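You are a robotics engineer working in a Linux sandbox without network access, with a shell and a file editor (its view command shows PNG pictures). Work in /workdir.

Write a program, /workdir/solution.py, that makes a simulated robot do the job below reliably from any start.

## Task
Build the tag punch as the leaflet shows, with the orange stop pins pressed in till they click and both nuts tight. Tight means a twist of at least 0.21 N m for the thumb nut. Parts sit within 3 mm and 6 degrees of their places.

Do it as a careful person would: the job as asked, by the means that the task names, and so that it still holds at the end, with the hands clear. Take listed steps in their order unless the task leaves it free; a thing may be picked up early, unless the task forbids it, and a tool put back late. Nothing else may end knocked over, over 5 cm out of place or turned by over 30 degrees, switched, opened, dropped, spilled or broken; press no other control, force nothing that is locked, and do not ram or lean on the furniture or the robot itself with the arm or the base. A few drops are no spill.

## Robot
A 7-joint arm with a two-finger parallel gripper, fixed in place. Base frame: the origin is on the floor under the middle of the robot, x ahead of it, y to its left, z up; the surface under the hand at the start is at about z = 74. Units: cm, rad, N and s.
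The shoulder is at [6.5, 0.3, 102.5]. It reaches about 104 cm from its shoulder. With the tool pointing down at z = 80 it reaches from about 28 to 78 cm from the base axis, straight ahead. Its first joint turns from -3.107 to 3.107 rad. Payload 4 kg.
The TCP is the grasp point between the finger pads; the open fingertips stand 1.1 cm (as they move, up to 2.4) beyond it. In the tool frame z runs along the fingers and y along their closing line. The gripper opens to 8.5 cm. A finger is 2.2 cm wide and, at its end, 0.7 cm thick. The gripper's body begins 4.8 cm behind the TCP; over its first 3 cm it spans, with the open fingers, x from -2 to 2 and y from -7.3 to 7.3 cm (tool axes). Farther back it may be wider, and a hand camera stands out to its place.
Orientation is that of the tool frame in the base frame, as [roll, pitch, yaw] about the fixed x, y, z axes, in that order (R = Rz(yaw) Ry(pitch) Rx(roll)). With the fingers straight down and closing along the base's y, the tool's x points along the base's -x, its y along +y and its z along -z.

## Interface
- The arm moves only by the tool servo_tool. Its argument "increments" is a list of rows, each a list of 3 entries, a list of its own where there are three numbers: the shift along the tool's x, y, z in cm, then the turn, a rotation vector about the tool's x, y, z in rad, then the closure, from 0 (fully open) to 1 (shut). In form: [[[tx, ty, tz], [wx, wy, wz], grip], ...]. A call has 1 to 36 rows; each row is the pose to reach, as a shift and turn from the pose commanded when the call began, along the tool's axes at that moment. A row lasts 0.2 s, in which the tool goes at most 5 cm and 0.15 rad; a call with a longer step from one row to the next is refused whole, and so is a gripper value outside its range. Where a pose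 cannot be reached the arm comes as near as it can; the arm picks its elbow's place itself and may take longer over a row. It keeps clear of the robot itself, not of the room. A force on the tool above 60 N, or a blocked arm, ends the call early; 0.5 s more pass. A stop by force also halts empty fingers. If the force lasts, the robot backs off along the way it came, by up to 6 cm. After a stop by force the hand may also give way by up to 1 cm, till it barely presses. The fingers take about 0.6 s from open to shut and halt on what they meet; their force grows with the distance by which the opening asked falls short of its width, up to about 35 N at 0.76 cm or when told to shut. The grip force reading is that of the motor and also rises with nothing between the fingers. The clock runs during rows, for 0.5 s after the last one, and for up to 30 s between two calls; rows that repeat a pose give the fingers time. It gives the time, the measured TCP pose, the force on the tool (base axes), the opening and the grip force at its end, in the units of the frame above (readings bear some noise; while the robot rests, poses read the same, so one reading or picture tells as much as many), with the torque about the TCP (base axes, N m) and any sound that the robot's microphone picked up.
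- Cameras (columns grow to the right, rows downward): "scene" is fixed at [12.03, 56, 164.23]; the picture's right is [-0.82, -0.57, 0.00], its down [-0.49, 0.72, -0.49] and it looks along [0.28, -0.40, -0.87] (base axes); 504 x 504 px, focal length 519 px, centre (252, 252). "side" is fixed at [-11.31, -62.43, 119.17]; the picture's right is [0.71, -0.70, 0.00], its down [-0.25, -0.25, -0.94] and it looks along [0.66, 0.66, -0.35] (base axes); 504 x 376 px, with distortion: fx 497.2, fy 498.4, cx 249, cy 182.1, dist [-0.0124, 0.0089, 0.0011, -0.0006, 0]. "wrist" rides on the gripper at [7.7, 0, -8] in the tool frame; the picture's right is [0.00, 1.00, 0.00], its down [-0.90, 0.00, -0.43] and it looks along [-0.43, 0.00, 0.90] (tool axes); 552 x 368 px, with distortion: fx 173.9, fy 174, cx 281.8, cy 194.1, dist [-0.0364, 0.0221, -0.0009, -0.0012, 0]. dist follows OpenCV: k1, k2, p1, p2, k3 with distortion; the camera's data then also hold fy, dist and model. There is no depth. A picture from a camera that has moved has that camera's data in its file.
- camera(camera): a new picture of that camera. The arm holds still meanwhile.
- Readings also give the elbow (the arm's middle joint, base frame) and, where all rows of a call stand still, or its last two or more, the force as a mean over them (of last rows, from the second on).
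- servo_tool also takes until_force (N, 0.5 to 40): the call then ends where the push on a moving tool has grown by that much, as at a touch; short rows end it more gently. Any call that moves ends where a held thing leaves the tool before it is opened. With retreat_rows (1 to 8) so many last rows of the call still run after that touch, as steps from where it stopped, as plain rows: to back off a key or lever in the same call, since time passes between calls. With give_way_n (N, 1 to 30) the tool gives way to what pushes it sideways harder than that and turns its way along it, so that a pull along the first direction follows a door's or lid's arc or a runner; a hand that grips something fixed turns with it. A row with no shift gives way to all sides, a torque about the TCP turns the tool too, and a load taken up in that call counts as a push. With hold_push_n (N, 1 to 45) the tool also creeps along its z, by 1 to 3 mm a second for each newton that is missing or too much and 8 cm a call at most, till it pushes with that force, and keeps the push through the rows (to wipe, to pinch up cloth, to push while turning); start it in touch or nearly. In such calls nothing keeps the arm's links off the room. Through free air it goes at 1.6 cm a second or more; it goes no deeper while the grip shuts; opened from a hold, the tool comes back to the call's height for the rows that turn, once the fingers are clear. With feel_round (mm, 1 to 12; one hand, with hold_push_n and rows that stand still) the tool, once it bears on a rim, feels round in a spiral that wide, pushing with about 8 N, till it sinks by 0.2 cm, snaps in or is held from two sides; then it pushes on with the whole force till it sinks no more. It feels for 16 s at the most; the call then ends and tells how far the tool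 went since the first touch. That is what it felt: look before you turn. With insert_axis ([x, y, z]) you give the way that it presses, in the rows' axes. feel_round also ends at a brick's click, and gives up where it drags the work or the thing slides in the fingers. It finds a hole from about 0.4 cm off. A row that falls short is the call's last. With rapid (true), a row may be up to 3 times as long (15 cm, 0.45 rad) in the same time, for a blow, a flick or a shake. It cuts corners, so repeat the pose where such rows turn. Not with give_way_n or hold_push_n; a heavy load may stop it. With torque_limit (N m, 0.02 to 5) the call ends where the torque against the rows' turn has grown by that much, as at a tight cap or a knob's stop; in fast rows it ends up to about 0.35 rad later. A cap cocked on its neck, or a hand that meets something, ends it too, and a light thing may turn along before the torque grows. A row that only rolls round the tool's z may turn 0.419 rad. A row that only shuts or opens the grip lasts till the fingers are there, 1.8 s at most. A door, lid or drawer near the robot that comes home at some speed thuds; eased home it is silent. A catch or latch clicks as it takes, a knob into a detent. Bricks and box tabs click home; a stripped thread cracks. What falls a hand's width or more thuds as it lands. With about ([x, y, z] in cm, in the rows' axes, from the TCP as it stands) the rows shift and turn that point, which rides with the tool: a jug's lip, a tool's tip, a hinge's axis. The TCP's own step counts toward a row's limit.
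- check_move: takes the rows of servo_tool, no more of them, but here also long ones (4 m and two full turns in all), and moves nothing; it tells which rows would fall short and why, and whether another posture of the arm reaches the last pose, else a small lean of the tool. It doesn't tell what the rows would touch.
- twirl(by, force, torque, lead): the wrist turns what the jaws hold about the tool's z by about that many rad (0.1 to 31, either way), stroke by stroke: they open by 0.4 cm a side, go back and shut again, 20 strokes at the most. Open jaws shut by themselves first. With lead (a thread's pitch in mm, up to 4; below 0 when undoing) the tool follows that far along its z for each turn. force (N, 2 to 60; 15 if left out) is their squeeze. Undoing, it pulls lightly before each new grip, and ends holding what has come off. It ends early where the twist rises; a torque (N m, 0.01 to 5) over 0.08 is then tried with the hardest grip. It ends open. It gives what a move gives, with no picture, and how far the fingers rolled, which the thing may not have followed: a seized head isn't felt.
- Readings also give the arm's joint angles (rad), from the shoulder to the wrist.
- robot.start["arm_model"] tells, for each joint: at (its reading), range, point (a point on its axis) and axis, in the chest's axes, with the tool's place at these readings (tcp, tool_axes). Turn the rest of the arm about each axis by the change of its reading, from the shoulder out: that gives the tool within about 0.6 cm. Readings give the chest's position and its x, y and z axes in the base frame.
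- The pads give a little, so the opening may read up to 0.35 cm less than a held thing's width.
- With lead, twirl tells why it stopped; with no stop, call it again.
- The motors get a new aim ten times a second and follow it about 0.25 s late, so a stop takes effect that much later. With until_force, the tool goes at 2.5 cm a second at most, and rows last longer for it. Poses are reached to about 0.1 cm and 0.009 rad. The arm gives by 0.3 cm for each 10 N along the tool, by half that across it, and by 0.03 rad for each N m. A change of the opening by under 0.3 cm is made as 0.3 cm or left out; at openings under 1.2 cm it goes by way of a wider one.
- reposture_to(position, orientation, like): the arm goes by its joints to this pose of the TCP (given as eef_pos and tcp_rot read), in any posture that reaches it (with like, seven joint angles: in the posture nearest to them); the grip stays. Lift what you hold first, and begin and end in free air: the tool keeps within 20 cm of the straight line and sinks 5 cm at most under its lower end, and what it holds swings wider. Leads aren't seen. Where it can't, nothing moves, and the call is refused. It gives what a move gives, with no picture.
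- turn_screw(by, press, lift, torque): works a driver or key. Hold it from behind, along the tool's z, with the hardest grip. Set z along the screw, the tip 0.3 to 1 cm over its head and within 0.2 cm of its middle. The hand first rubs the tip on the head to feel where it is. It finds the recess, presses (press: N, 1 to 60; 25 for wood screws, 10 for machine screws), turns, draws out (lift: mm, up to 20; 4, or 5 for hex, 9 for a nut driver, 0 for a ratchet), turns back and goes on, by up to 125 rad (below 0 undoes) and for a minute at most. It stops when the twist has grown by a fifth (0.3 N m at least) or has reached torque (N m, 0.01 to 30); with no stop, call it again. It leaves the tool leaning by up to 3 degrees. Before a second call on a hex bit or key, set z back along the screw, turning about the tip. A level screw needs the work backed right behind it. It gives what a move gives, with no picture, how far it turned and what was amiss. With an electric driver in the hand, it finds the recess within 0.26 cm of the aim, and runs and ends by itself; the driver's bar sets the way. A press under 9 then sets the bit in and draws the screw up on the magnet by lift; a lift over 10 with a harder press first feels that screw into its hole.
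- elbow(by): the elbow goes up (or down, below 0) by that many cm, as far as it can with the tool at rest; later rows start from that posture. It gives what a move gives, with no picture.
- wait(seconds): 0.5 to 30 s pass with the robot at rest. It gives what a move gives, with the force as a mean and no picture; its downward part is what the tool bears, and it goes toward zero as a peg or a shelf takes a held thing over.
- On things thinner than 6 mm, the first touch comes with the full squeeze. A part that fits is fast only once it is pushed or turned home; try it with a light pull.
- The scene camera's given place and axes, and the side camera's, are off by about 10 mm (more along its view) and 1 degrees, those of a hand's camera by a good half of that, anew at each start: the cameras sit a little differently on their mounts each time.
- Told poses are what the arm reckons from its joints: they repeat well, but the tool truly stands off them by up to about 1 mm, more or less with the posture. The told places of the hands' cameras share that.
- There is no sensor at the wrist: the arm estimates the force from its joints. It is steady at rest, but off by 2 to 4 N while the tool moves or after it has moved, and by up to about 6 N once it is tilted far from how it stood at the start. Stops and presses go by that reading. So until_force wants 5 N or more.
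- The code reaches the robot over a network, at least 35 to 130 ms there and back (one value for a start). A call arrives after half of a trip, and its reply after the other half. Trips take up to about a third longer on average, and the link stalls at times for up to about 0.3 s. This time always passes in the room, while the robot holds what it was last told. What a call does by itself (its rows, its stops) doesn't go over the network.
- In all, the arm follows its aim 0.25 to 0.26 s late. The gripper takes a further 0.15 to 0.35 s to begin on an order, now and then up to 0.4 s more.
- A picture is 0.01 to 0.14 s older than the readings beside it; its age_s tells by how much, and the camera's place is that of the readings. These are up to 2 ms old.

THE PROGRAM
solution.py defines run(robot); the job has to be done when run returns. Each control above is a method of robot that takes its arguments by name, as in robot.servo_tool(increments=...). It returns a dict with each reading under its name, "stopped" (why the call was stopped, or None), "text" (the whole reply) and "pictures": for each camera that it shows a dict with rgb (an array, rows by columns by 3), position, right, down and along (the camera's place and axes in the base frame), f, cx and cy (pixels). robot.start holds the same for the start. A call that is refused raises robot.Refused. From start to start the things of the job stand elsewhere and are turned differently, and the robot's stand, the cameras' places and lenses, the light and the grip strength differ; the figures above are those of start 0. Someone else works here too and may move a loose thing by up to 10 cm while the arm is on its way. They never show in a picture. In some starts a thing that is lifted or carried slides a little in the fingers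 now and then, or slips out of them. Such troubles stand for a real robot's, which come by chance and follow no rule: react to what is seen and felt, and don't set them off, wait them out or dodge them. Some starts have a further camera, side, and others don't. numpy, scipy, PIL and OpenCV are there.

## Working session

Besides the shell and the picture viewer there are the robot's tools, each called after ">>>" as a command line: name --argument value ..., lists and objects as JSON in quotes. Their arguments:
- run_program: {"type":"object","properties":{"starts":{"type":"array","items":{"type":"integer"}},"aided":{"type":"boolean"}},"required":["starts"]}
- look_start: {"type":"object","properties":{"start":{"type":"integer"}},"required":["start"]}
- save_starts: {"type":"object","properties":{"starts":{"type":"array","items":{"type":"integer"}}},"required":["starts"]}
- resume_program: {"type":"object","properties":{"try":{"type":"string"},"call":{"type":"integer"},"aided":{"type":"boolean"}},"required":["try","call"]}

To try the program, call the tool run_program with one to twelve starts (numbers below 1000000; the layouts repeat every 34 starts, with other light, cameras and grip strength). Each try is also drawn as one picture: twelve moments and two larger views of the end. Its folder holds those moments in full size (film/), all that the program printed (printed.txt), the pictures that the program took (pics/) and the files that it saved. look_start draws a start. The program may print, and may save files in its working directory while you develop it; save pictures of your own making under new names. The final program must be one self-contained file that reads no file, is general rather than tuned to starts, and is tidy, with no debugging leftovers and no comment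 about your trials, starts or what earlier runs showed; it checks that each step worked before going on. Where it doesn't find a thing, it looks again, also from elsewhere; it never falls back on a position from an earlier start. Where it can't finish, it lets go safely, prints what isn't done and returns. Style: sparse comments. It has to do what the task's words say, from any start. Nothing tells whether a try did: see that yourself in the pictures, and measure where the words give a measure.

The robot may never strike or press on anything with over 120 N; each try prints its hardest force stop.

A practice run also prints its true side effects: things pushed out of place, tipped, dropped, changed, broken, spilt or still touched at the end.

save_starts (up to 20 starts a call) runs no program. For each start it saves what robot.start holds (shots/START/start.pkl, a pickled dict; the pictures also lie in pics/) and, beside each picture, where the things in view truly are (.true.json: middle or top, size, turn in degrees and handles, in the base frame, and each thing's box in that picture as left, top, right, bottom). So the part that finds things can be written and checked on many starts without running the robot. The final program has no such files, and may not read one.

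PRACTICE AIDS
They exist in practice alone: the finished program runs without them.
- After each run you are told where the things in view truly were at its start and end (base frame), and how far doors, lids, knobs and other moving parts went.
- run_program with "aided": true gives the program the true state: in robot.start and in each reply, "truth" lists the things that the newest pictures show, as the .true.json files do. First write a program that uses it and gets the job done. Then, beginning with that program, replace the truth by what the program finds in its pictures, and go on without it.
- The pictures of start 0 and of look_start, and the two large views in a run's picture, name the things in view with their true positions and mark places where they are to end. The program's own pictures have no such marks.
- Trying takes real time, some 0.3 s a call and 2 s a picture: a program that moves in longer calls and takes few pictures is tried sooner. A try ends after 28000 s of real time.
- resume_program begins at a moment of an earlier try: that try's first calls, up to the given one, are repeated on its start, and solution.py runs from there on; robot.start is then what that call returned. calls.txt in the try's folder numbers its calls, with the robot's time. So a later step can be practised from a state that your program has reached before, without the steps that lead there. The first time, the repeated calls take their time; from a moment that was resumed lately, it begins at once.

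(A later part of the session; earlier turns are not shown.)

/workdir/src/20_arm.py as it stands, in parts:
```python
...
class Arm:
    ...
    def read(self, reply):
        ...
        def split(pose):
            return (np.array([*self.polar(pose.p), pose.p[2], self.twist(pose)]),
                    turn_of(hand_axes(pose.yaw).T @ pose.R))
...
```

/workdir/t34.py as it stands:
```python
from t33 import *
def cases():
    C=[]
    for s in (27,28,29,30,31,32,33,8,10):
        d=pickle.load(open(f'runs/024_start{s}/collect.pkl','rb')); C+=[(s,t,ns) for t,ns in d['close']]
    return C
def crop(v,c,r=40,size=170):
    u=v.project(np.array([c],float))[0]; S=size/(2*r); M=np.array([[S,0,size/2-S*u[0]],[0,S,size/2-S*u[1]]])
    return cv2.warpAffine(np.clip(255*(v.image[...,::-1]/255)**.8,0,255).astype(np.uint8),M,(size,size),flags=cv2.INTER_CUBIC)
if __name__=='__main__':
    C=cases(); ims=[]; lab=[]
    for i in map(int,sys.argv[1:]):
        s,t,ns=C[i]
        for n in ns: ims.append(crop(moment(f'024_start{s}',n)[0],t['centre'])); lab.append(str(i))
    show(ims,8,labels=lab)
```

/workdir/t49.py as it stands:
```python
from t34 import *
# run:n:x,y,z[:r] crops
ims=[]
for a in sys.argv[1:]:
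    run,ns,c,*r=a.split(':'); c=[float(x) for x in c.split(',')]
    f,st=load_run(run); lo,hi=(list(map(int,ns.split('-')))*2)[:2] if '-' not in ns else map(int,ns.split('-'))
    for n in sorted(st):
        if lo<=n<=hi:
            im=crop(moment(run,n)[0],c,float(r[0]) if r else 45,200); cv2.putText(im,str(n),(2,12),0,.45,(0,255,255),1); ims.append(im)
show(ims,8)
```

View /workdir/v/o.png

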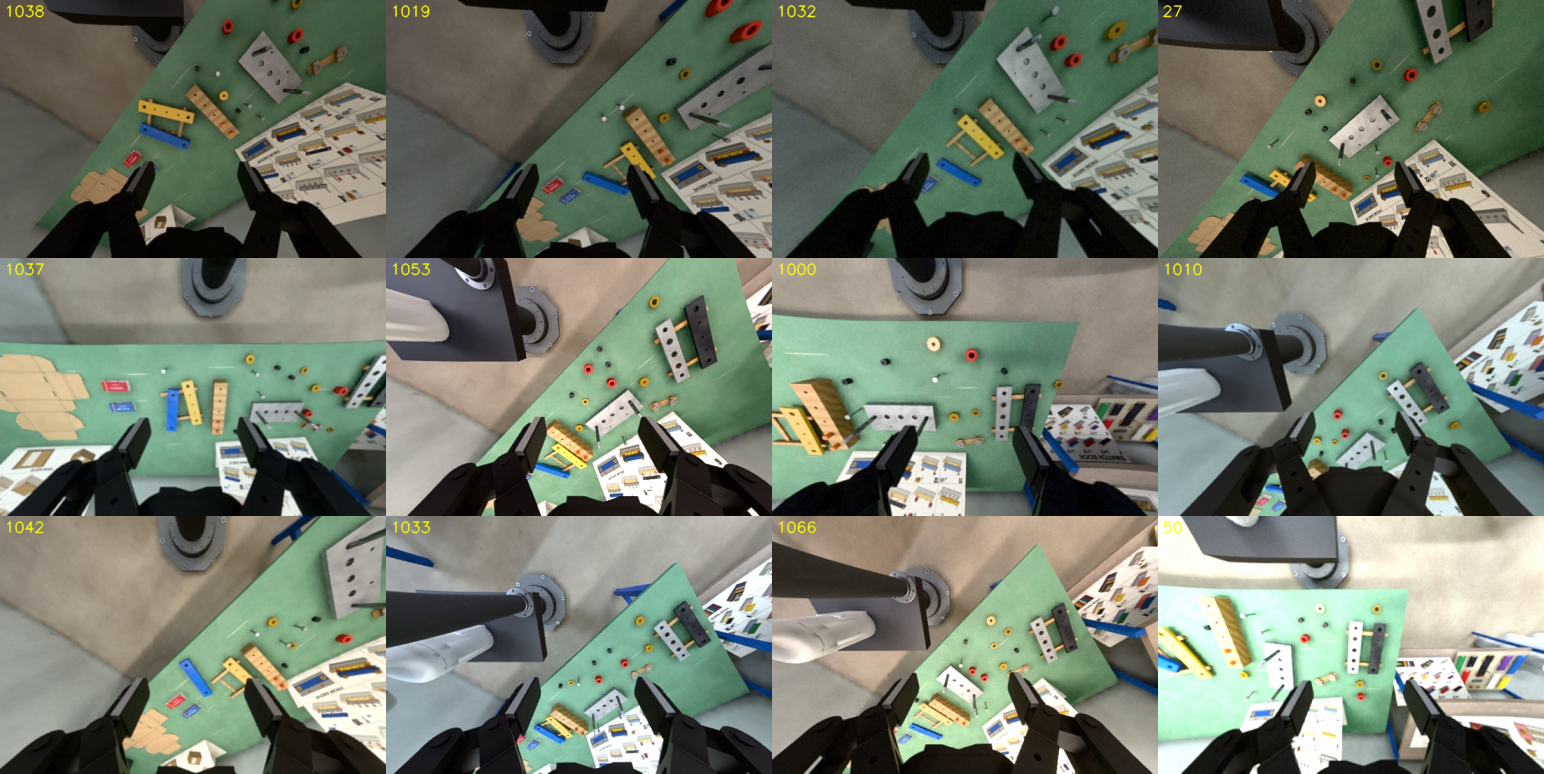

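```bash
cd /workdir && python3 - <<'E'
import re
t=open('runs/026_start38/log.txt').read()
i=t.index('no place'); print(t[i-3500:i+600])
E
```

```text
lean 0.0/0.0 along 0.0 gap 0.70 twist 0.0 [0.96 [ 0.01 -0.   -0.  ]] [0.96 [-0.01 -0.02 -0.  ]] [0.94 [-0.01 -0.02 -0.  ]] open 1.29 held [-0.01  0.    0.05]
  spin 5.50 twist -0.3 hold[0.91 [-0.03 -0.02 -0.  ] [-0.002  0.003  0.   ] | 0.91 [-0.03 -0.02 -0.  ] 0.00] base[0.84 [-0. -0.] 0.000] (0.7 -0.5 -0.1 F6)(0.5 0.5 -3.0 F0)->4.87 F[ 2. -1.  1.] (-0.1 -0.2 -3.4 F0)->4.06 F[-1. -1.  1.] seen[1.00 0.67 [ 0.01  0.01 -0.06]] 
hole punch t936 #590 at [63.7 28.6 74. ] lean 0.0/0.0 along 0.0 gap 0.70 twist 0.1 [0.96 [-0.02 -0.05 -0.  ]] [0.98 [-0.  0. -0.]] [0.91 [-0. -0. -0.]] open 1.29 held [-0.    0.    0.01]
  spin 4.71 twist -1.1 hold[0.93 [-0.   -0.04 -0.  ] [-0.011  0.001  0.   ] | 0.96 [-0.02 -0.04 -0.04] 0.00] base[0.87 [0.01 0.02] 0.000] (0.5 0.4 -3.1 F0)->4.85 F[ 0. -0.  1.] (-0.6 0.1 -2.7 F1)->4.14 F[-1.  0.  2.] seen[1.00 0.84 [-0.02  0.    0.03]] 
hole punch t971 #614 at [80.8 25.4 74. ] lean 0.3/0.3 along 0.5 gap 0.70 twist -0.1 [0.97 [-0.09 -0.06 -0.  ]] [0.91 [ 0.02  0.   -0.  ]] [0.85 [-0.  0. -0.]] open 1.29 held [0.01 0.   0.03]
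INJECT 23   spin 5.50 twist -0.4 {#625 heard: thud left: injected} 
  SETBACK #626 the hole punch slipped out of the fingers ['mean force: [0.45, -0.09, -0.78]']

recover t993 #626 base [0.79, 0.8] [42.917 42.871 73.996] 1.319
leaflet 0.85 [58.9 52.8 74.5] -0.7
base[0.81 [-0.   -0.02] -0.001] mount [ 0.169 -0.192 -0.366] [-0.    -0.001 -0.008]
seen[0.16 0.00 [-0.    0.   -0.05]] leaflet 0.85 [58.9 52.8 74.5] -0.7
   pin block 0.96/0.71 0.09/0.37;   washer stand 0.80/0.45 0.32/0.51;   head plate 0.95/0.85 0.33/0.33;   hole punch 0.47/0.62 0.41/0.47;   washer 0.90/0.87 0.89/0.88 0.42/0.58;   thumb nut 1.00/0.87 0.97/0.83 0.19/0.40;clutter 1413

hole punch t1047 #656 leads 0.57[50.1 46.4 75.2] 0.45[ 6.7 40.4 74.6] 0.47[20.5 80.6 79. ] 0.52[18.8 85.1 79. ] 0.46[18.5 79.8 75.2] 0.51[-0.4 47.6 74.6]

  search at [47.6 46.7 94.3] #657
   made out 0.78 [50.4 46.3 74.6] -> 0.56 [51.03 45.87 74.62] [-0.79  0.61  0.1 ] True
   made out 0.40 [48.1 46.6 79. ] -> 0.30 [47.36 47.18 78.81] [-0.79  0.54  0.3 ] False
   made out 0.34 [46.7 51.8 74.6] -> 0.16 [46.16 51.82 74.71] [-0.99  0.15 -0.08] False
at [54.4 43.2 74.2] lean 0.1/-1.6 along -0.4 gap 0.70 twist -1.5 [0.49 [-0.01  0.    0.07]] [0.49 [-0.    0.01 -0.01]] [0.42 [-0.   -0.   -0.01]] 
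  SETBACK #673 the hole punch is not where it was seen []

recover t1092 #673 base [0.86, 0.85] [42.912 42.853 73.987] 1.319
leaflet 0.81 [58.9 52.8 74.5] -0.7
base[0.84 [ 0.01 -0.02] 0.000] mount [ 0.169 -0.192 -0.366] [-0.    -0.001 -0.008]
seen[0.35 0.11 [-0.   -0.04  3.99]] leaflet 0.81 [58.9 52.8 74.5] -0.7
   pin block 0.94/0.76 0.11/0.30;   washer stand 0.78/0.45 0.36/0.47;   head plate 0.95/0.85 0.38/0.33;   hole punch 0.34/0.51 0.36/0.44;   washer 0.89/0.87 0.81/0.88 0.43/0.46;   thumb nut 0.98/0.82 1.00/0.76 0.31/0.41;clutter 1541

hole punch t1149 #704 leads 0.54[50.3 46.3 75.2] 0.46[45.  45.  74.6] 0.41[39.7 33.9 79. ] 0.51[44.3 70.3 79. ] 0.53[50.8 77.8 79. ] 0.47[12.9 34.1 74.6]

  search at [51.  45.9 74.6] #705
   made out 0.76 [50.2 46.4 74.6] -> 0.64 [50.29 46.56 74.62] [-0.76  0.65  0.1 ] True
   made out 0.66 [43.  39.2 84.3] -> 0.40 [43.05 39.01 84.16] [-0. -0.  1.] True
   made out 0.56 [43.  38.5 83.8] -> 0.36 [43.01 38.83 84.17] [-0.  0.  1.] True
at [53.6 43.8 74.2] lean 0.3/-1.4 along -0.4 gap 0.70 twist -1.5 [0.67 [ 0.06 -0.02  0.22]] [0.65 [ 0.02  0.01 -0.  ]] [0.58 [0.02 0.02 0.02]] open 1.29 held [-0.01  0.   -0.04]

  SETBACK #723 there is no place to set the hole punch down []

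recover t1195 #723 
  SETBACK #725 there is no place to set the hole punch down []

recover t1202 #725 
  SETBACK #726 there is no place to set the hole punch down ['mean force: [-0.12, -0.66, -2.44]']

recover t1202 #726 
  SETBACK #727 there is no place to set the hole punch down ['mean force: [-0.1, -0.64, -2.43]']

recover t1203 #727 
  SETBACK #728 there is no place to set the hole punch down ['mean force: [-0.12, -0.62, -2.4]']

recover t1204 #728 
  SETBACK #729 there is no place to set the hole punch down ['mean force: [-0.12, -0.61, -2.35]']
dow
```

```bash
cd /workdir && python3 - <<'E'
import re
t=open('runs/026_start43/log.txt').read()
i=t.index('hole punch t'); t=t[i:]
t=re.sub(r'recover (t\d+ #\d+) .*\n.*\n.*\n.*\n?','recover \\1\n',t)
print(len(t)); print(t[:14000])
E
```

```text
20703
hole punch t1169 #666 at [41.5 31.9 74. ] lean 0.0/0.0 along 0.0 gap 0.70 twist 0.1 [0.85 [ 0.01 -0.05 -0.  ]] [0.88 [-0.02  0.04 -0.  ]] [0.86 [-0.   -0.01 -0.  ]] open 1.27 held [-0.03  0.    0.03]
INJECT 18   spin 5.50 twist 0.7 {#677 heard: thud left: injected} 
  SETBACK #678 the hole punch slipped out of the fingers ['mean force: [3.06, -0.61, 0.56]']

recover t1190 #678
   pin block 0.99/0.73 0.10/0.28;   washer stand 0.78/0.44 0.39/0.42;   head plate 0.98/0.82 0.41/0.33;   hole punch 0.94/0.94 0.97/0.82 0.45/0.52 0.36/0.52;   washer 0.89/0.86 0.87/0.88 0.28/0.57;   thumb nut 1.00/0.93 0.99/0.91 0.26/0.35;clutter 1300

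hole punch t1241 #708 leads 0.85[28.4 24.1 78.3] 0.90[45.6 33.6 78.3] 0.50[32.9 36.  74.6] 0.64[21.4 16.8 79. ] 0.48[36.3 40.9 79. ] 0.61[20.6 15.5 76.8]

  search at [28.2 24.2 78.3] #709
   made out 0.91 [28.2 24.1 78.3] -> 0.91 [28.27 24.14 78.32] [ 0. -0.  1.] True
   made out 0.40 [23.3 18.4 79. ] -> 0.15 [23.3  19.11 79.19] [ 0.68 -0.72  0.11] False
   made out 0.32 [21.3 19.4 75.8] -> 0.16 [22.05 19.32 76.24] [-0.77  0.64 -0.04] False
   made out 0.40 [23.3 18.4 79. ] -> 0.15 [23.3  19.11 79.19] [ 0.68 -0.72  0.11] False
   made out 0.32 [21.3 19.4 75.8] -> 0.16 [22.05 19.32 76.24] [-0.77  0.64 -0.04] False
   made out 0.27 [28.7 24.  75.8] -> 0.09 [28.95 24.11 75.58] [ 1.    0.1  -0.01] True

  search at [45.7 33.6 78.3] #717
   made out 0.89 [45.7 33.5 78.3] -> 0.79 [45.69 33.56 78.32] [-0. -0.  1.] True
   made out 0.40 [37.7 42.8 79. ] -> 0.16 [37.74 41.58 79.26] [0.07 0.97 0.25] False
   made out 0.47 [37.7 39.8 79.8] -> 0.20 [37.56 39.83 79.81] [0.61 0.79 0.06] False
   made out 0.40 [37.7 42.8 79. ] -> 0.16 [37.74 41.58 79.26] [0.07 0.97 0.25] False
   made out 0.26 [46.  32.9 75.8] -> 0.07 [45.63 33.64 76.34] [ 0.52 -0.86 -0.05] False
   made out 0.26 [45.7 34.2 76.8] -> 0.11 [45.74 33.5  77.24] [-0.03  1.    0.08] False

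  search at [26.1 36.9 94.1] #725
   made out 0.55 [20.9 38.4 74.6] -> 0.49 [21.11 38.4  74.63] [-0.96  0.27  0.1 ] True
   made out 0.43 [27.3 39.8 82.4] -> 0.31 [27.58 39.35 81.96] [-0.8   0.59  0.03] False
   made out 0.40 [23.5 42.4 82.4] -> 0.28 [23.08 42.74 82.33] [-0.8   0.6   0.08] False
at [28.3 24.1 74. ] lean 0.0/0.0 along 0.0 gap 0.70 twist -0.0 [1.00 [-0.01 -0.03 -0.  ]] [0.99 [-0.01  0.01 -0.  ]] [0.93 [-0.02 -0.01 -0.  ]] open 1.27 held [-0.07  0.   -0.01]
  spin 5.50 twist 0.7 hold[0.84 [-0.05 -0.    0.  ] [-0.003  0.008  0.   ] | 0.80 [-0.05 -0.    0.  ] 0.01] base[0.88 [-0.01 -0.01] 0.000] (0.5 -0.1 0.0 F3)(0.1 0.3 -2.4 F-1)->4.96 F[ 1.  1. -0.] (0.0 0.5 -2.7 F-2)->4.10 F[ 1.  2. -1.] seen[1.00 0.88 [ 0.01  0.01 -0.13]] 
hole punch t1340 #760 at [45.7 33.6 74. ] lean 0.0/0.0 along 0.0 gap 0.70 twist 0.1 [0.81 [-0.01 -0.02 -0.  ]] [0.86 [-0.    0.01 -0.  ]] [0.86 [-0.01 -0.01 -0.  ]] open 1.27 held [-0.07  0.    0.04]
INJECT 24   spin 4.71 twist -0.2 hold[0.80 [-0.08 -0.05  0.  ] [-0.017  0.016 -0.   ] | 0.80 [-0.08 -0.04 -0.  ] 0.02] base[0.84 [0.01 0.01] -0.001] {#773 left: injected} 
  SETBACK #773 the arm stopped short of its aim ['left: injected']

recover t1360 #773
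leaflet 0.97 [43.7 59.7 74.5] -0.82
base[0.83 [0.02 0.01] -0.001] mount [ 0.008  0.013 -1.993] [-0.007  0.    -0.001]
seen[0.17 0.00 [-0. -0. -0.]] seen[0.08 0.00 [-0.   -0.   -0.48]] leaflet 0.97 [43.7 59.7 74.5] -0.82
   pin block 0.98/0.72 0.08/0.30;   washer stand 0.80/0.44 0.32/0.44;   head plate 0.99/0.82 0.41/0.32;   hole punch 0.58/0.50 0.37/0.50 0.34/0.50;   washer 0.91/0.90 0.87/0.89 0.34/0.42;   thumb nut 1.00/0.91 0.97/0.78 0.37/0.31;clutter 1395

hole punch t1410 #804 leads 0.63[25.2 29.1 74.6] 0.64[27.5 17.2 79.8] 0.39[34.4 37.8 76.8] 0.47[18.5 21.5 74.6] 0.44[19.6 23.7 79. ] 0.57[30.  11.1 75.8]

  search at [ 7.7 85.1 78.3] #805
   made out 0.48 [ 5.  89.2 79. ] -> 0.37 [ 5.24 88.9  78.69] [-0.58  0.81  0.02] False
   made out 0.67 [ 6.2 87.4 79.8] -> 0.80 [ 6.04 87.55 79.65] [-0.88 -0.47 -0.01] False
   made out 0.41 [ 5.7 89.7 75.8] -> 0.31 [ 4.85 89.7  75.38] [-0.89 -0.43  0.15] True

  search at [27.  45.2 94.1] #813
   made out 0.49 [33.4 38.7 82.4] -> 0.32 [33.61 38.17 81.1 ] [-0.64 -0.77 -0.1 ] False
   made out 0.46 [35.6 38.3 79. ] -> 0.21 [34.28 38.6  79.37] [ 0.93 -0.32 -0.19] True
   made out 0.43 [23.4 44.2 82.4] -> 0.37 [24.02 43.96 82.36] [ 0.82 -0.55  0.13] True

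  search at [25.2 29.1 74.6] #821
   made out 0.71 [25.  29.2 74.6] -> 0.60 [25.15 29.18 74.62] [-0.24 -0.96  0.1 ] True
   made out 0.36 [17.2 23.5 75.2] -> 0.07 [16.77 24.76 76.32] [-0.64  0.7   0.31] False
   made out 0.34 [19.8 22.5 79. ] -> 0.15 [19.2  22.93 78.25] [ 0.66 -0.75  0.07] False
   made out 0.46 [25.3 29.  75.8] -> 0.33 [25.19 29.16 74.87] [-0.21 -0.95  0.24] False
   made out 0.36 [17.2 23.5 75.2] -> 0.07 [16.77 24.76 76.32] [-0.64  0.7   0.31] False
   made out 0.34 [19.8 22.5 79. ] -> 0.15 [19.2  22.93 78.25] [ 0.66 -0.75  0.07] False

  search at [27.5 17.2 79.8] #829
   made out 0.39 [30.6  9.  74.6] -> 0.19 [30.91  9.6  75.07] [ 0.61 -0.76  0.2 ] True
   made out 0.33 [29.9  9.  79. ] -> 0.11 [29.76 10.   79.39] [ 0.54 -0.77  0.35] False
   made out 0.31 [28.1  9.2 75.8] -> 0.14 [27.22  8.88 75.33] [-0.99 -0.13 -0.06] False

  search at [34.4 37.8 76.8] #837
   made out 0.38 [36.  41.5 79. ] -> 0.51 [36.35 41.14 78.49] [ 0.74 -0.46  0.48] True
   made out 0.34 [37.5 41.9 75.8] -> 0.53 [36.61 42.19 76.11] [ 0.74 -0.65  0.17] False
   made out 0.34 [35.9 40.7 76.8] -> 0.52 [35.47 40.56 76.66] [ 0.15 -0.94  0.3 ] False

  search at [18.5 21.5 74.6] #845
   made out 0.35 [24.5 30.6 76.8] -> 0.12 [24.66 31.88 75.99] [-0.02  1.   -0.09] False
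   made out 0.31 [24.5 28.6 74.6] -> 0.09 [24.19 29.24 74.62] [-0.9   0.43  0.1 ] True
   made out 0.28 [27.8 30.4 75.2] -> 0.08 [27.89 30.9  75.5 ] [0.82 0.55 0.19] True

  search at [30.  11.1 75.8] #853
   made out 0.28 [22.   7.2 79. ] -> 0.15 [22.1   7.58 78.5 ] [-0.68 -0.73 -0.04] False
   made out 0.26 [37.8  3.2 76.8] -> 0.18 [37.98  3.17 76.56] [ 0.57 -0.62  0.53] True
   made out 0.25 [24.4 16.9 79. ] -> 0.11 [23.97 17.44 78.39] [ 0.26 -0.96  0.14] False

  search at [ 2.  78.  76.8] #861
   made out 0.42 [ 3.7 86.  79. ] -> 0.33 [ 3.16 84.99 79.23] [0.53 0.83 0.16] False
   made out 0.37 [ 7.5 87.7 75.8] -> 0.21 [ 7.61 88.12 75.18] [0.03 1.   0.04] True
   made out 0.33 [ 3.6 85.1 75.2] -> 0.42 [ 3.83 85.37 75.24] [0.69 0.72 0.1 ] True
at [26.2 33.4 74.2] lean 0.2/-1.3 along -0.4 gap 0.70 twist 0.3 [0.67 [ 0.04 -0.01  0.22]] [0.63 [ 0.   -0.01  0.03]] [0.58 [-0.    0.   -0.01]] open 1.27 held [-0.08  0.    0.02]

  set down at [69.3 27.5 74.2] tilt 1.5 twist 0.0 down 0.24 F[-1.  0.  5.]
at [69.3 27.5 74.2] lean 0.4/-1.1 along -0.3 gap 0.70 twist 0.0 [0.63 [-0.07  0.14  0.06]] [0.65 [-0.15  0.05 -0.31]] [0.57 [-0.07  0.01 -0.17]] open 1.27 held [-0.26  0.    0.38]

  set down at [69.3 27.5 74.2] tilt 1.5 twist 0.0 down -0.41 F[-1.  0.  8.]
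at [69.3 27.5 74.2] lean 0.4/-1.1 along -0.3 gap 0.70 twist 0.0 [0.80 [ 0.25  0.18 -0.16]] [0.52 [-0.18 -0.03 -0.52]] 
  SETBACK #922 the fingers met something on the way to the hole punch ["stopped in row 2: the force on the tool changed by as much as was asked; the commanded pose now lies on the row's line, as far along as the tool got"]

recover t1640 #922
   pin block 1.00/0.63;   washer stand 0.76/0.43 0.41/0.41;   head plate 0.97/0.82 0.42/0.37;   hole punch 0.34/0.42 0.33/0.43 0.25/0.54;   washer 0.86/0.87 0.84/0.88 0.39/0.44;   thumb nut 0.99/0.88 0.93/0.87 0.45/0.26;clutter 1084

hole punch t1693 #952 leads 0.43[65.7 26.  75.2] 0.59[76.7 -0.6 75.8] 0.49[70.5 53.3 79. ] 0.50[74.4 -3.4 75.2] 0.51[98.2  7.8 74.6] 0.48[33.1 11.5 79. ]

  search at [65.3 25.8 74.6] #953
   made out 0.56 [65.5 26.  74.6] -> 0.52 [65.6  25.93 74.62] [-0.92 -0.38  0.1 ] True
   made out 0.16 [65.2 24.6 79. ] -> 0.12 [65.92 25.12 78.1 ] [-0.87 -0.41  0.28] False
   made out 0.16 [64.4 26.7 79. ] -> 0.12 [65.2  26.75 77.98] [-0.9  -0.35  0.24] False
   made out 0.46 [65.3 25.8 75.8] -> 0.42 [65.63 25.97 74.83] [-0.9  -0.37  0.22] False
   made out 0.37 [68.7 27.3 75.2] -> 0.27 [68.87 27.36 75.51] [0.84 0.45 0.29] True
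   made out 0.30 [68.1 26.7 74.6] -> 0.12 [68.65 26.78 74.62] [0.95 0.29 0.1 ] True

  search at [76.7 -0.6 75.8] #961
   made out 0.20 [74.8 -0.1 75.8] -> 0.34 [74.74 -0.13 75.7 ] [ 0.74 -0.67  0.05] True
   made out 0.13 [72.   2.2 75.3] -> 0.37 [71.96  2.39 75.61] [-0.74  0.67 -0.  ] True

  search at [70.5 53.3 79. ] #969
   made out 0.39 [79.8 56.6 79. ] -> 0.19 [79.63 56.96 78.19] [ 0.99  0.02 -0.1 ] False
   made out 0.31 [78.4 56.5 79. ] -> 0.27 [78.88 57.84 78.11] [-0.12  0.99 -0.02] False
   made out 0.29 [78.5 62.1 75.8] -> 0.29 [78.07 62.79 75.31] [ 0.08  0.99 -0.12] False

  search at [98.2  7.8 74.6] #977
   made out 0.91 [106.1   1.6  78.8] -> 0.40 [106.26   1.28  79.03] [0.14 0.93 0.33] False
   made out 0.50 [101.2  14.6  76.8] -> 0.42 [102.25  15.82  76.81] [0.65 0.72 0.24] False
   made out 0.50 [103.7  14.6  75.2] -> 0.43 [104.92  16.06  75.02] [0.61 0.78 0.12] True

  search at [33.1 11.5 79. ] #985
   made out 0.27 [38.3  2.9 79. ] -> 0.11 [38.85  2.13 78.22] [ 0.44 -0.9   0.07] False
   made out 0.25 [33.2  3.6 74.6] -> 0.11 [33.24  3.88 75.3 ] [-0.97  0.09  0.24] True
   made out 0.24 [25.1  8.4 79. ] -> 0.16 [25.12  9.04 77.88] [-0.73 -0.61 -0.32] False

  search at [106.8   2.1  79. ] #993
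   made out 0.40 [110.2  -5.2  74.6] -> -0.45 [110.96  -6.43  74.99] [ 0.34 -0.85  0.4 ] True
   made out 0.40 [109.   -5.2  75.2] -> 0.39 [108.31  -4.81  74.87] [ 0.51 -0.85  0.16] True
   made out 0.40 [107.8  -5.2  75.8] -> 0.34 [108.57  -6.34  76.06] [ 0.43 -0.83  0.34] True

  search at [66.6 -8.9 75.2] #1001
   made out 0.35 [71.7 -0.9 74.6] -> 0.37 [71.18 -0.46 74.62] [-0.77  0.63  0.1 ] True
   made out 0.35 [ 57.8 -16.8  79. ] -> 0.08 [ 57.4  -17.12  79.3 ] [-0.89  0.    0.46] False
   made out 0.30 [74.5 -3.8 75.2] -> 0.43 [74.69 -3.65 74.62] [ 0.7  -0.71  0.1 ] True

  search at [25.5 15.  74.6] #1009
   made out 0.26 [28.5  6.6 74.6] -> 0.14 [28.15  6.85 75.23] [-0.52 -0.84  0.19] True
   made out 0.24 [15.7 22.  76.8] -> 0.16 [16.24 21.78 77.91] [-1.    0.03 -0.06] False
   made out 0.24 [30.5  9.4 74.6] -> 0.10 [30.92  9.73 74.63] [-0.33  0.94  0.1 ] True
unwind [-0.122, 0.487, -0.927, 2.384, 0.747, 0.579, 1.456]
at [69.6 27.6 74.2] lean 0.1/-1.6 along -0.4 gap 0.70 twist -0.0 [0.61 [0.03 0.06 0.22]] [0.56 [ 0.   -0.   -0.02]] [0.47 [ 0.    0.01 -0.03]] open 1.27 held [-0.    0.    0.04]

  set down at [69.5 24.6 74.2] tilt 1.5 twist -0.7 down 0.21 F[-1.  1.  3.]
at [69.5 24.6 74.2] lean 0.5/-0.9 along -0.0 gap 0.70 twist -0.7 [0.55 [-0.01 -0.02 -0.06]] [0.53 [-0.06  0.02 -1.07]] 
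  SETBACK #1046 the fingers met something on the way to the hole punch ["stopped in row 4: the force on the tool changed by as much as was asked; the commanded pose now lies on the row's line, as far along as the tool got"]

recover t1896 #1046
   pin block 0.99/0.70;   washer stand 0.76/0.45 0.41/0.43;   head plate 0.99/0.82 0.40/0.33;   hole punch 0.46/0.47 0.37/0.45 0.27/0.48;   washer 0.87/0.87 0.85/0.87 0.28/0.56;   thumb nut 0.99/0.93 0.98/0.90 0.32/0.33;clutter 909

hole punch t1953 #1076 leads 0.56[65.3 26.1 74.6] 0.58[74.4 -3.2 75.8] 0.45[61.5 45.9 79. ] 0.45[70.3 54.  79. ] 0.68[113.1  19.   77.8] 0.51[98.   7.8 74.6]

  search at [65.3 25.8 74.6] #1077
   made out 0.60 [65.  25.8 74.6] -> 0.52 [65.29 25.89 74.62] [-0.95  0.31  0.1 ] True
   made out 0.13 [64.9 24.4 79. ] -> 0.10 [65.   24.52 78.04] [-0.95  0.31  0.02] False
   made out 0.13 [66.5 25.2 79. ] -> 0.10 [65.42 25.6  77.79] [-0.91  0.26  0.33] False
   made out 0.47 [65.  25.8 75.8] -> 0.44 [65.31 25.85 74.79] [-0.93  0.29  0.22] False
   made out 0.35 [69.  24.5 74.6] -> 0.18 [68.29 24.62 74.64] [ 0.9  -0.43  0.1 ] True
   made out 0.26 [67.  25.3 74.6] -> 0.15 [66.33 25.88 74.62] [ 0.97 -0.2   0.1 ] True

  search at [74.4 -3.2 75.8] #1085
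   made out 0.23 [74.6 -0.1 75.8] -> 0.34 [74.69 -0.14 75.56] [ 0.73 -0.68  0.04] True
   made out 0.12 [ 68.3 -11.   75.2] -> 0.16 [ 69.   -10.53  74.63] [-0.72 -0.68  0.1 ] True
   made out 0.15 [71.9  2.3 75.3] -> 0.39 [71.89  2.42 75.41] [-0.74  0.67 -0.01] True

  search at [61.5 45.9 79. ] #1093
   made out 0.28 [58.5 44.3 74.6] -> 0.36 [57.63 44.66 74.62] [ 0.69 -0.72  0.1 ] True
   made out 0.22 [61.7 47.1 79. ] -> 0.22 [61.84 47.39 78.02] [0.58 0.76 0.3 ] False
   made out 0.21 [67.8 53.9 76.8] -> 0.24 [67.53 52.97 77.34] [-0.58  0.76  0.29] False

  search at [70.3 54.  79. ] #1101
   made out 0.44 [76.3 57.5 79. ] -> 0.16 [75.95 57.12 78.7 ] [-0.97 -0.19  0.15] False
   made out 0.33 [77.7 57.5 79. ] -> 0.16 [78.05 57.19 78.27] [-0.12  0.98 -0.17] False
   made out 0.24 [69.8 55.2 79. ] -> 0.17 [70.29 54.79 79.62] [-0.97  0.25 -0.03] False

  search at [113.1  19.   77.8] #1109
   made out 0.55 [117.1  13.5  76.8] -> 0.65 [117.13  13.4   77.02] [-0.92 -0.32  0.2 ] False
   made out 0.52 [109.4  12.4  79. ] -> 0.53 [110.61  12.85  78.49] [-0.91 -0.06  0.42] False
   made out 0.47 [121.2  14.3  75.8] -> 0.43 [120.2   14.56  75.75] [ 1.   -0.02  0.06] False

  search at [98.   7.8 74.6] #1117
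   made out 0.89 [105.9   1.5  78.8] -> 0.48 [105.68   1.26  79.19] [0.17 0.96 0.2 ] False
   made out 0.54 [103.7   1.5  74.6] -> 0.31 [104.32   0.68  74.62] [ 0.61 -0.79  0.1 ] True
   made out 0.47 [99.5  2.3 79. ] -> 0.16 [99.96  2.36 78.71] [0.99 0.04 0.15] False

  search at [106.6   2.1  79. ] #1125
   made out 0.39 [106.   -3.5  75.8] -> 0.37 [106.61  -3.56  76.06] [-0.92 -0.38  0.12] False
   made out 0.39 [104.1  -3.5  76.8] -> 0.35 [104.6   -3.48  76.98] [-0.93 -0.34  0.14] False
   made out 0.39 [107.2  -3.5  75.2] -> 0.41 [106.8  -3.4  75.2] [-0.93 -0.26 -0.24] False

  search at [30.4 14.2 79. ] #1133
   made out 0.30 [30.4  6.2 74.6] -> 0.11 [29.89  6.38 74.61] [-1.   0.   0.1] True
   made out 0.28 [31.1  6.2 75.8] -> 0.10 [30.51  6.49 76.12] [-0.99  0.05  0.12] False
   made out 0.27 [33.7  6.3 74.6] -> 0.11 [34.29  5.96 75.39] [ 0.67 -0.71  0.22] True
unwind [-0.278, 0.606, -1.031, 
```

```bash
cd /workdir && cat > lg2.py <<'E'
import re,sys
def brief(run,pat):
    t=open(f'/workdir/runs/{run}/log.txt').read()
    out=[]
    for b in re.split(r'\n(?=[a-z ]+ t\d+ #\d+ )',t):
        if not re.search(pat,b[:30]): continue
        if not re.search('SETBACK|set down|search',b): continue
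        L=[l for l in b.split('\n') if l.strip() and not (l.startswith('   made out') and (l.endswith('False') or float(re.search(r'-> (-?[\d.]+)',l)[1])<.45))]
        L=[re.sub(r'leads .*','leads',l) for l in L]
        out.append('\n'.join(l[:420] for l in L))
    return '\n'.join(out)
if __name__=='__main__':
    for r in sys.argv[2:]: print('=====',r); print(brief(r,sys.argv[1]))
E
python3 lg2.py 'hole punch' 026_start47 026_start39 026_start52 026_start57 | cut -c1-400
```

```text
===== 026_start47
hole punch t656 #443 at [45.  55.5 74. ] lean 0.0/0.0 along 0.0 gap 0.70 twist 0.1 [0.96 [-0.04 -0.06 -0.  ]] [0.96 [-0. -0. -0.]] [0.87 [-0.01 -0.01 -0.  ]] open 1.29 held [ 0.01  0.   -0.04]
INJECT 18   spin 2.36 twist 0.6 {#454 mean force: [-0.64, 0.23, 0.05] heard: thud left: injected} 
  SETBACK #455 the hole punch slipped out of the fingers ['mean force: [-0.3, 0.49, 0.05]']
hole punch t718 #485 leads
  search at [55.2 45.6 78.3] #486
   made out 0.94 [55.  45.5 78.3] -> 0.93 [55.16 45.61 78.33] [-0.  0.  1.] True
  search at [31.  45.1 94. ] #494
   made out 0.47 [25.  38.5 75.2] -> 0.48 [25.02 38.63 74.63] [0.68 0.73 0.1 ] True
   made out 0.34 [25.7 39.2 76.8] -> 0.58 [25.33 38.77 75.84] [0.66 0.67 0.34] True
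unwind [1.634, 0.81, 1.021, 1.45, -0.705, 1.272, -1.679]
at [55.2 45.6 74. ] lean 0.0/0.0 along 0.0 gap 0.70 twist 0.0 [0.98 [-0.01 -0.03 -0.  ]] [0.94 [ 0.01  0.01 -0.  ]] [0.81 [-0.02 -0.03  0.  ]] open 1.29 held [-0.06  0.    0.01]
  spin 2.36 twist 0.6 hold[0.84 [-0.03  0.06  0.  ] [ 0.014  0.011 -0.   ] | 0.82 [-0.05  0.06 -0.03] 0.01] base[0.86 [-0.01  0.01] -0.001] (-0.5 0.3 -2.5 F0)->4.90 F[-2.  0.  1.] (-0.3 0.4 -2.3 F1)->4.19 F[-3. -1.  0.] seen[1.00 0.84 [-0.01 -0.01 -0.05]] 
hole punch t807 #528 at [22.5 35.9 74.4] lean 0.3/0.9 along 0.6 gap 0.70 twist -0.3 [0.54 [-0.02 -0.01  0.  ]] [0.53 [-0.01  0.02  0.02]] [0.51 [-0.07 -0.01 -0.09]] 
  SETBACK #538 the fingers did not get the hole punch ['mean force: [0.13, 0.9, 0.31]']
hole punch t880 #569 leads
  search at [25.3 38.8 75.8] #570
   made out 0.72 [24.8 38.4 74.6] -> 0.51 [24.87 38.38 74.62] [0.71 0.69 0.1 ] True
   made out 0.51 [20.4 40.4 74.6] -> 0.53 [20.56 40.37 74.61] [-0.55  0.83  0.1 ] True
   made out 0.63 [24.8 38.4 74.6] -> 0.50 [24.87 38.38 74.62] [0.72 0.69 0.1 ] True
at [21.8 35.4 74.2] lean 0.1/1.4 along 0.5 gap 0.70 twist -0.3 [0.48 [-0.   -0.02  0.06]] [0.49 [-0.    0.01 -0.01]] [0.47 [-0.02 -0.    0.07]] open 1.29 held [-0.02  0.   -0.03]
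INJECT 6 {#588 mean force: [-0.49, -0.38, -0.44] left: injected} 
  SETBACK #589 the hole punch slipped out of the fingers ['mean force: [-0.5, -0.42, -0.52]']
hole punch t989 #619 leads
  search at [25.2 38.7 80.7] #620
   made out 0.72 [24.4 38.  74.6] -> 0.49 [24.56 38.07 74.62] [0.73 0.68 0.1 ] True
   made out 0.50 [20.3 40.5 74.6] -> 0.60 [20.6  40.48 74.85] [-0.54  0.83  0.11] True
   made out 0.61 [24.4 38.  74.6] -> 0.50 [24.57 38.06 74.62] [0.73 0.68 0.1 ] True
at [21.4 35.1 74.2] lean 0.1/1.4 along 0.5 gap 0.70 twist -0.4 [0.49 [ 0.02  0.03 -0.1 ]] [0.51 [ 0.03  0.04 -0.12]] [0.46 [-0.01  0.    0.02]] open 1.29 held [0.   0.   0.12]
  set down at [13.2 50.7 74. ] tilt 0.0 twist -0.7 {#639 out of reach, approached as far as the arm can: row 24 (row 24: joint 6, 7 at its end (1 is at the shoulder); short by 2.3 cm and 0.0 rad)} 
  SETBACK #639 the arm stopped on its way ['out of reach, approached as far as the arm can: row 24 (row 24: joint 6, 7 at its end (1 is at the shoulder); short by 2.3 cm and 0.0 rad)']
hole punch t1164 #708 base [0.8, 0.8] [38.81  47.55  73.985] -0.73
leaflet 0.99 [50.7 54.7 74.5] -0.82
base[0.80 [-0.02 -0.01] -0.000] mount [ 0.206 -0.001  0.864] [-0.001 -0.006 -0.003]
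leaflet 0.99 [50.7 54.7 74.5] -0.82
   pin block 0.96/0.78 0.10/0.26;   washer stand 0.84/0.69 0.30/0.54;   head plate 0.99/0.84 0.37/0.38;   hole punch 0.51/0.49 0.36/0.55;   washer 0.94/0.88 0.44/0.62 0.36/0.50;   thumb nut 1.00/0.82 0.98/0.82 0.26/0.28;clutter 3044
leads
  search at [20.6 40.5 75.2] #740
  search at [34.6 56.  76.8] #748
  search at [26.1 63.7 74.6] #756
  search at [44.4 79.6 79. ] #764
  search at [39.2 74.1 79. ] #772
  search at [50.  89.9 79. ] #780
  search at [46.3 95.7 79. ] #788
  search at [ 0.7 81.1 79. ] #796
   made out 0.64 [ 2.5 89.  75.3] -> 0.45 [ 2.81 89.45 74.62] [-0.34 -0.93  0.1 ] True
  SETBACK #804 a hole punch is nowhere to be seen []
hole punch t1399 #834 leads
  search at [39.2 48.  75.1] #835
  search at [20.6 40.5 75.2] #843
   made out 0.69 [20.4 40.3 74.6] -> 0.47 [20.54 40.54 74.62] [-0.53  0.84  0.1 ] True
at [22.8 36.9 74.2] lean 0.4/1.1 along 0.3 gap 0.70 twist 0.9 [0.52 [-0.02  0.01 -0.05]] [0.52 [-0.    0.01 -0.03]] [0.50 [ 0.    0.04 -0.06]] open 1.29 held [0.08 0.   0.18]
{#862 stopped in row 7: the held thing left the tool; the commanded pose is now the measured one} 
  SETBACK #863 the hole punch slipped out of the fingers ['mean force: [0.04, 0.84, 0.37]']
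hole punch t1510 #893 leads
  search at [20.1 41.2 80.5] #894
  search at [39.8 43.9 85.8] #902
   made out 0.42 [42.5 47.2 82.4] -> 0.52 [43.16 46.62 81.65] [-0.74  0.67 -0.02] True
   made out 0.37 [38.8 50.5 82.4] -> 0.49 [37.99 51.24 81.69] [-0.75  0.67  0.01] True
  search at [26.2 63.7 74.6] #910
  search at [44.3 42.8 74.6] #918
  search at [32.7 55.2 79. ] #926
  search at [-4.4 51.9 74.6] #934
  search at [ 4.6 88.9 76.8] #942
   made out 0.50 [ 9.2 92.1 74.6] -> 0.47 [ 8.92 92.66 74.63] [ 0.12 -0.99  0.1 ] True
  search at [49.2 46.1 75.8] #950
  SETBACK #958 a hole punch is nowhere to be seen []
hole punch t1702 #990 leads
  search at [20.1 41.2 80.5] #991
   made out 0.68 [19.8 40.1 74.6] -> 0.49 [20.12 40.15 74.63] [-0.5   0.86  0.1 ] True
at [22.3 36.4 74.2] lean 0.4/1.1 along 0.3 gap 0.70 twist 0.9 [0.46 [-0.02  0.07  0.12]] [0.44 [-0.04  0.03 -0.15]] [0.46 [ 0.01  0.01 -0.01]] open 1.29 held [0.01 0.   0.09]
  SETBACK #1010 the hole punch slipped out of the fingers []
hole punch t1798 #1040 leads
  search at [19.7 40.9 80.6] #1041
at [22.4 36.1 74.2] lean 0.4/1.1 along 0.3 gap 0.70 twist 0.8 [0.47 [0.01 0.04 0.14]] [0.42 [-0.06 -0.   -0.16]] [0.44 [-0. -0.  0.]] open 1.29 held [-0.02  0.    0.09]
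  set down at [13.2 50.8 74. ] tilt 0.0 twist -0.7 hold[0.80 [ 0.02 -0.07  0.  ] [-0.014 -0.008 -0.   ] | 0.95 [ 0.07 -0.06 -0.15] -0.01] down -0.07 F[-2. -2.  5.]
at [13.2 50.8 74. ] lean 0.0/0.0 along 0.0 gap 0.70 twist 0.1 [0.88 [-0.06 -0.01 -0.  ]] [0.93 [ 0.01  0.04 -0.  ]] [0.83 [-0.   -0.04 -0.  ]] open 1.29 held [-0.05  0.    0.03]
  spin 2.36 twist 0.7 hold[0.80 [-0.06  0.04  0.  ] [ 0.008  0.012 -0.   ] | 0.77 [-0.06  0.04  0.  ] 0.01] base[0.84 [-0.   -0.03] 0.000] (0.2 0.1 -3.1 F0)->4.95 F[-1.  1.  1.] (0.2 0.2 -2.3 F-0)->4.13 F[-1.  1.  0.] seen[1.00 0.85 [-0.02 -0.02 -0.17]] 
===== 026_start39

===== 026_start52
hole punch t602 #407 at [44.1 48.  74. ] lean 0.0/0.0 along 0.0 gap 0.70 twist -0.1 [0.96 [-0.01  0.   -0.  ]] [0.96 [ 0.02 -0.01 -0.  ]] [0.87 [-0.02 -0.02 -0.  ]] open 1.28 held [-0.01  0.   -0.04]
INJECT 25   spin 1.57 twist 1.4 {#418 mean force: [2.68, 1.64, 0.0] heard: thud left: injected} 
  SETBACK #419 the hole punch slipped out of the fingers ['mean force: [2.71, 1.67, 0.08]']
hole punch t666 #449 leads
  search at [35.4 43.9 78.3] #450
   made out 0.93 [35.3 43.9 78.3] -> 0.92 [35.38 43.9  78.33] [ 0. -0.  1.] True
  search at [30.4 31.7 78.3] #458
   made out 0.92 [30.4 31.7 78.3] -> 0.88 [30.43 31.74 78.32] [-0. -0.  1.] True
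unwind [0.234, 0.798, -1.004, 1.908, 0.848, 0.932, 1.459]
at [35.4 43.9 74. ] lean 0.0/0.0 along 0.0 gap 0.70 twist 0.9 [0.94 [ 0.02 -0.02 -0.  ]] [0.93 [-0.   -0.01 -0.  ]] [0.89 [ 0.01 -0.   -0.  ]] open 1.28 held [ 0.    0.   -0.04]
  spin 1.57 twist 1.4 hold[0.87 [-0.01 -0.    0.  ] [0.002 0.012 0.   ] | 0.87 [-0.03 -0.   -0.04] 0.01] base[0.79 [ 0.01 -0.01] -0.000] (-0.5 -0.7 -3.5 F0)->4.87 F[ 2.  1. -1.] (-0.5 -0.2 -3.1 F-0)->4.07 F[2. 1. 1.] seen[1.00 0.89 [-0.01 -0.   -0.06]] 
===== 026_start57
```

```bash
cd /workdir && grep -A4 -E "search at .*#(740|843|894|991|1041)" runs/026_start47/log.txt | cut -c1-130; python3 t49.py 026_start47:740-748:21.2,39.4,74.4:40 026_start47:843-860:21.2,39.4,74.4:40 026_start47:894-902:21.2,39.4,74.4:40 026_start43:953-961:67,26.5,74.4:40 026_start38:657-673:52,45,74.4:40  026_start43:821-829:25.5,31,74.4:40
```

```text
  search at [20.6 40.5 75.2] #740
   made out 0.69 [20.4 40.3 74.6] -> 0.24 [20.83 39.4  74.62] [-0.68  0.72  0.1 ] True
   made out 0.29 [16.9 32.4 79. ] -> 0.14 [16.33 33.02 78.79] [ 0.83 -0.43  0.34] False
   made out 0.26 [28.5 48.8 79. ] -> 0.13 [28.3  47.79 78.74] [-0.07  1.    0.06] False

--
  search at [20.6 40.5 75.2] #843
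   made out 0.69 [20.4 40.3 74.6] -> 0.47 [20.54 40.54 74.62] [-0.53  0.84  0.1 ] True
   made out 0.30 [16.9 32.4 79. ] -> 0.14 [16.36 33.14 79.54] [0.98 0.14 0.15] False
   made out 0.50 [28.5 48.4 77.8] -> 0.21 [28.21 48.39 78.28] [-0.66  0.73  0.16] False
at [22.8 36.9 74.2] lean 0.4/1.1 along 0.3 gap 0.70 twist 0.9 [0.52 [-0.02  0.01 -0.05]] [0.52 [-0.    0.01 -0.03]] [0.50 [ 0.    
--
  search at [20.1 41.2 80.5] #894
   made out 0.68 [19.8 40.1 74.6] -> 0.25 [19.99 40.05 75.42] [-0.53  0.76  0.38] True
   made out 0.50 [28.  49.1 77.8] -> 0.18 [28.03 49.18 77.87] [-0.64 -0.76  0.02] True
   made out 0.27 [16.3 33.  79. ] -> 0.13 [15.33 33.51 78.63] [ 0.78 -0.58  0.24] False

--
  search at [20.1 41.2 80.5] #991
   made out 0.68 [19.8 40.1 74.6] -> 0.49 [20.12 40.15 74.63] [-0.5   0.86  0.1 ] True
   made out 0.29 [28.  49.8 79. ] -> 0.15 [28.34 49.53 78.75] [0.07 0.99 0.09] False
   made out 0.27 [16.3 33.  79. ] -> 0.15 [16.68 32.96 79.29] [ 0.78 -0.62  0.02] False
at [22.3 36.4 74.2] lean 0.4/1.1 along 0.3 gap 0.70 twist 0.9 [0.46 [-0.02  0.07  0.12]] [0.44 [-0.04  0.03 -0.15]] [0.46 [ 0.01  
--
  search at [19.7 40.9 80.6] #1041
   made out 0.71 [20.2 39.8 74.6] -> 0.44 [20.3  39.82 74.62] [-0.49  0.86  0.1 ] True
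   made out 0.32 [27.6 49.7 79. ] -> 0.13 [27.95 49.78 78.89] [0.1  0.99 0.03] False
   made out 0.28 [16.2 32.6 79. ] -> 0.12 [16.89 31.84 78.69] [ 0.65 -0.7  -0.28] False
at [22.4 36.1 74.2] lean 0.4/1.1 along 0.3 gap 0.70 twist 0.8 [0.47 [0.01 0.04 0.14]] [0.42 [-0.06 -0.   -0.16]] [0.44 [-0. -0.  0
```

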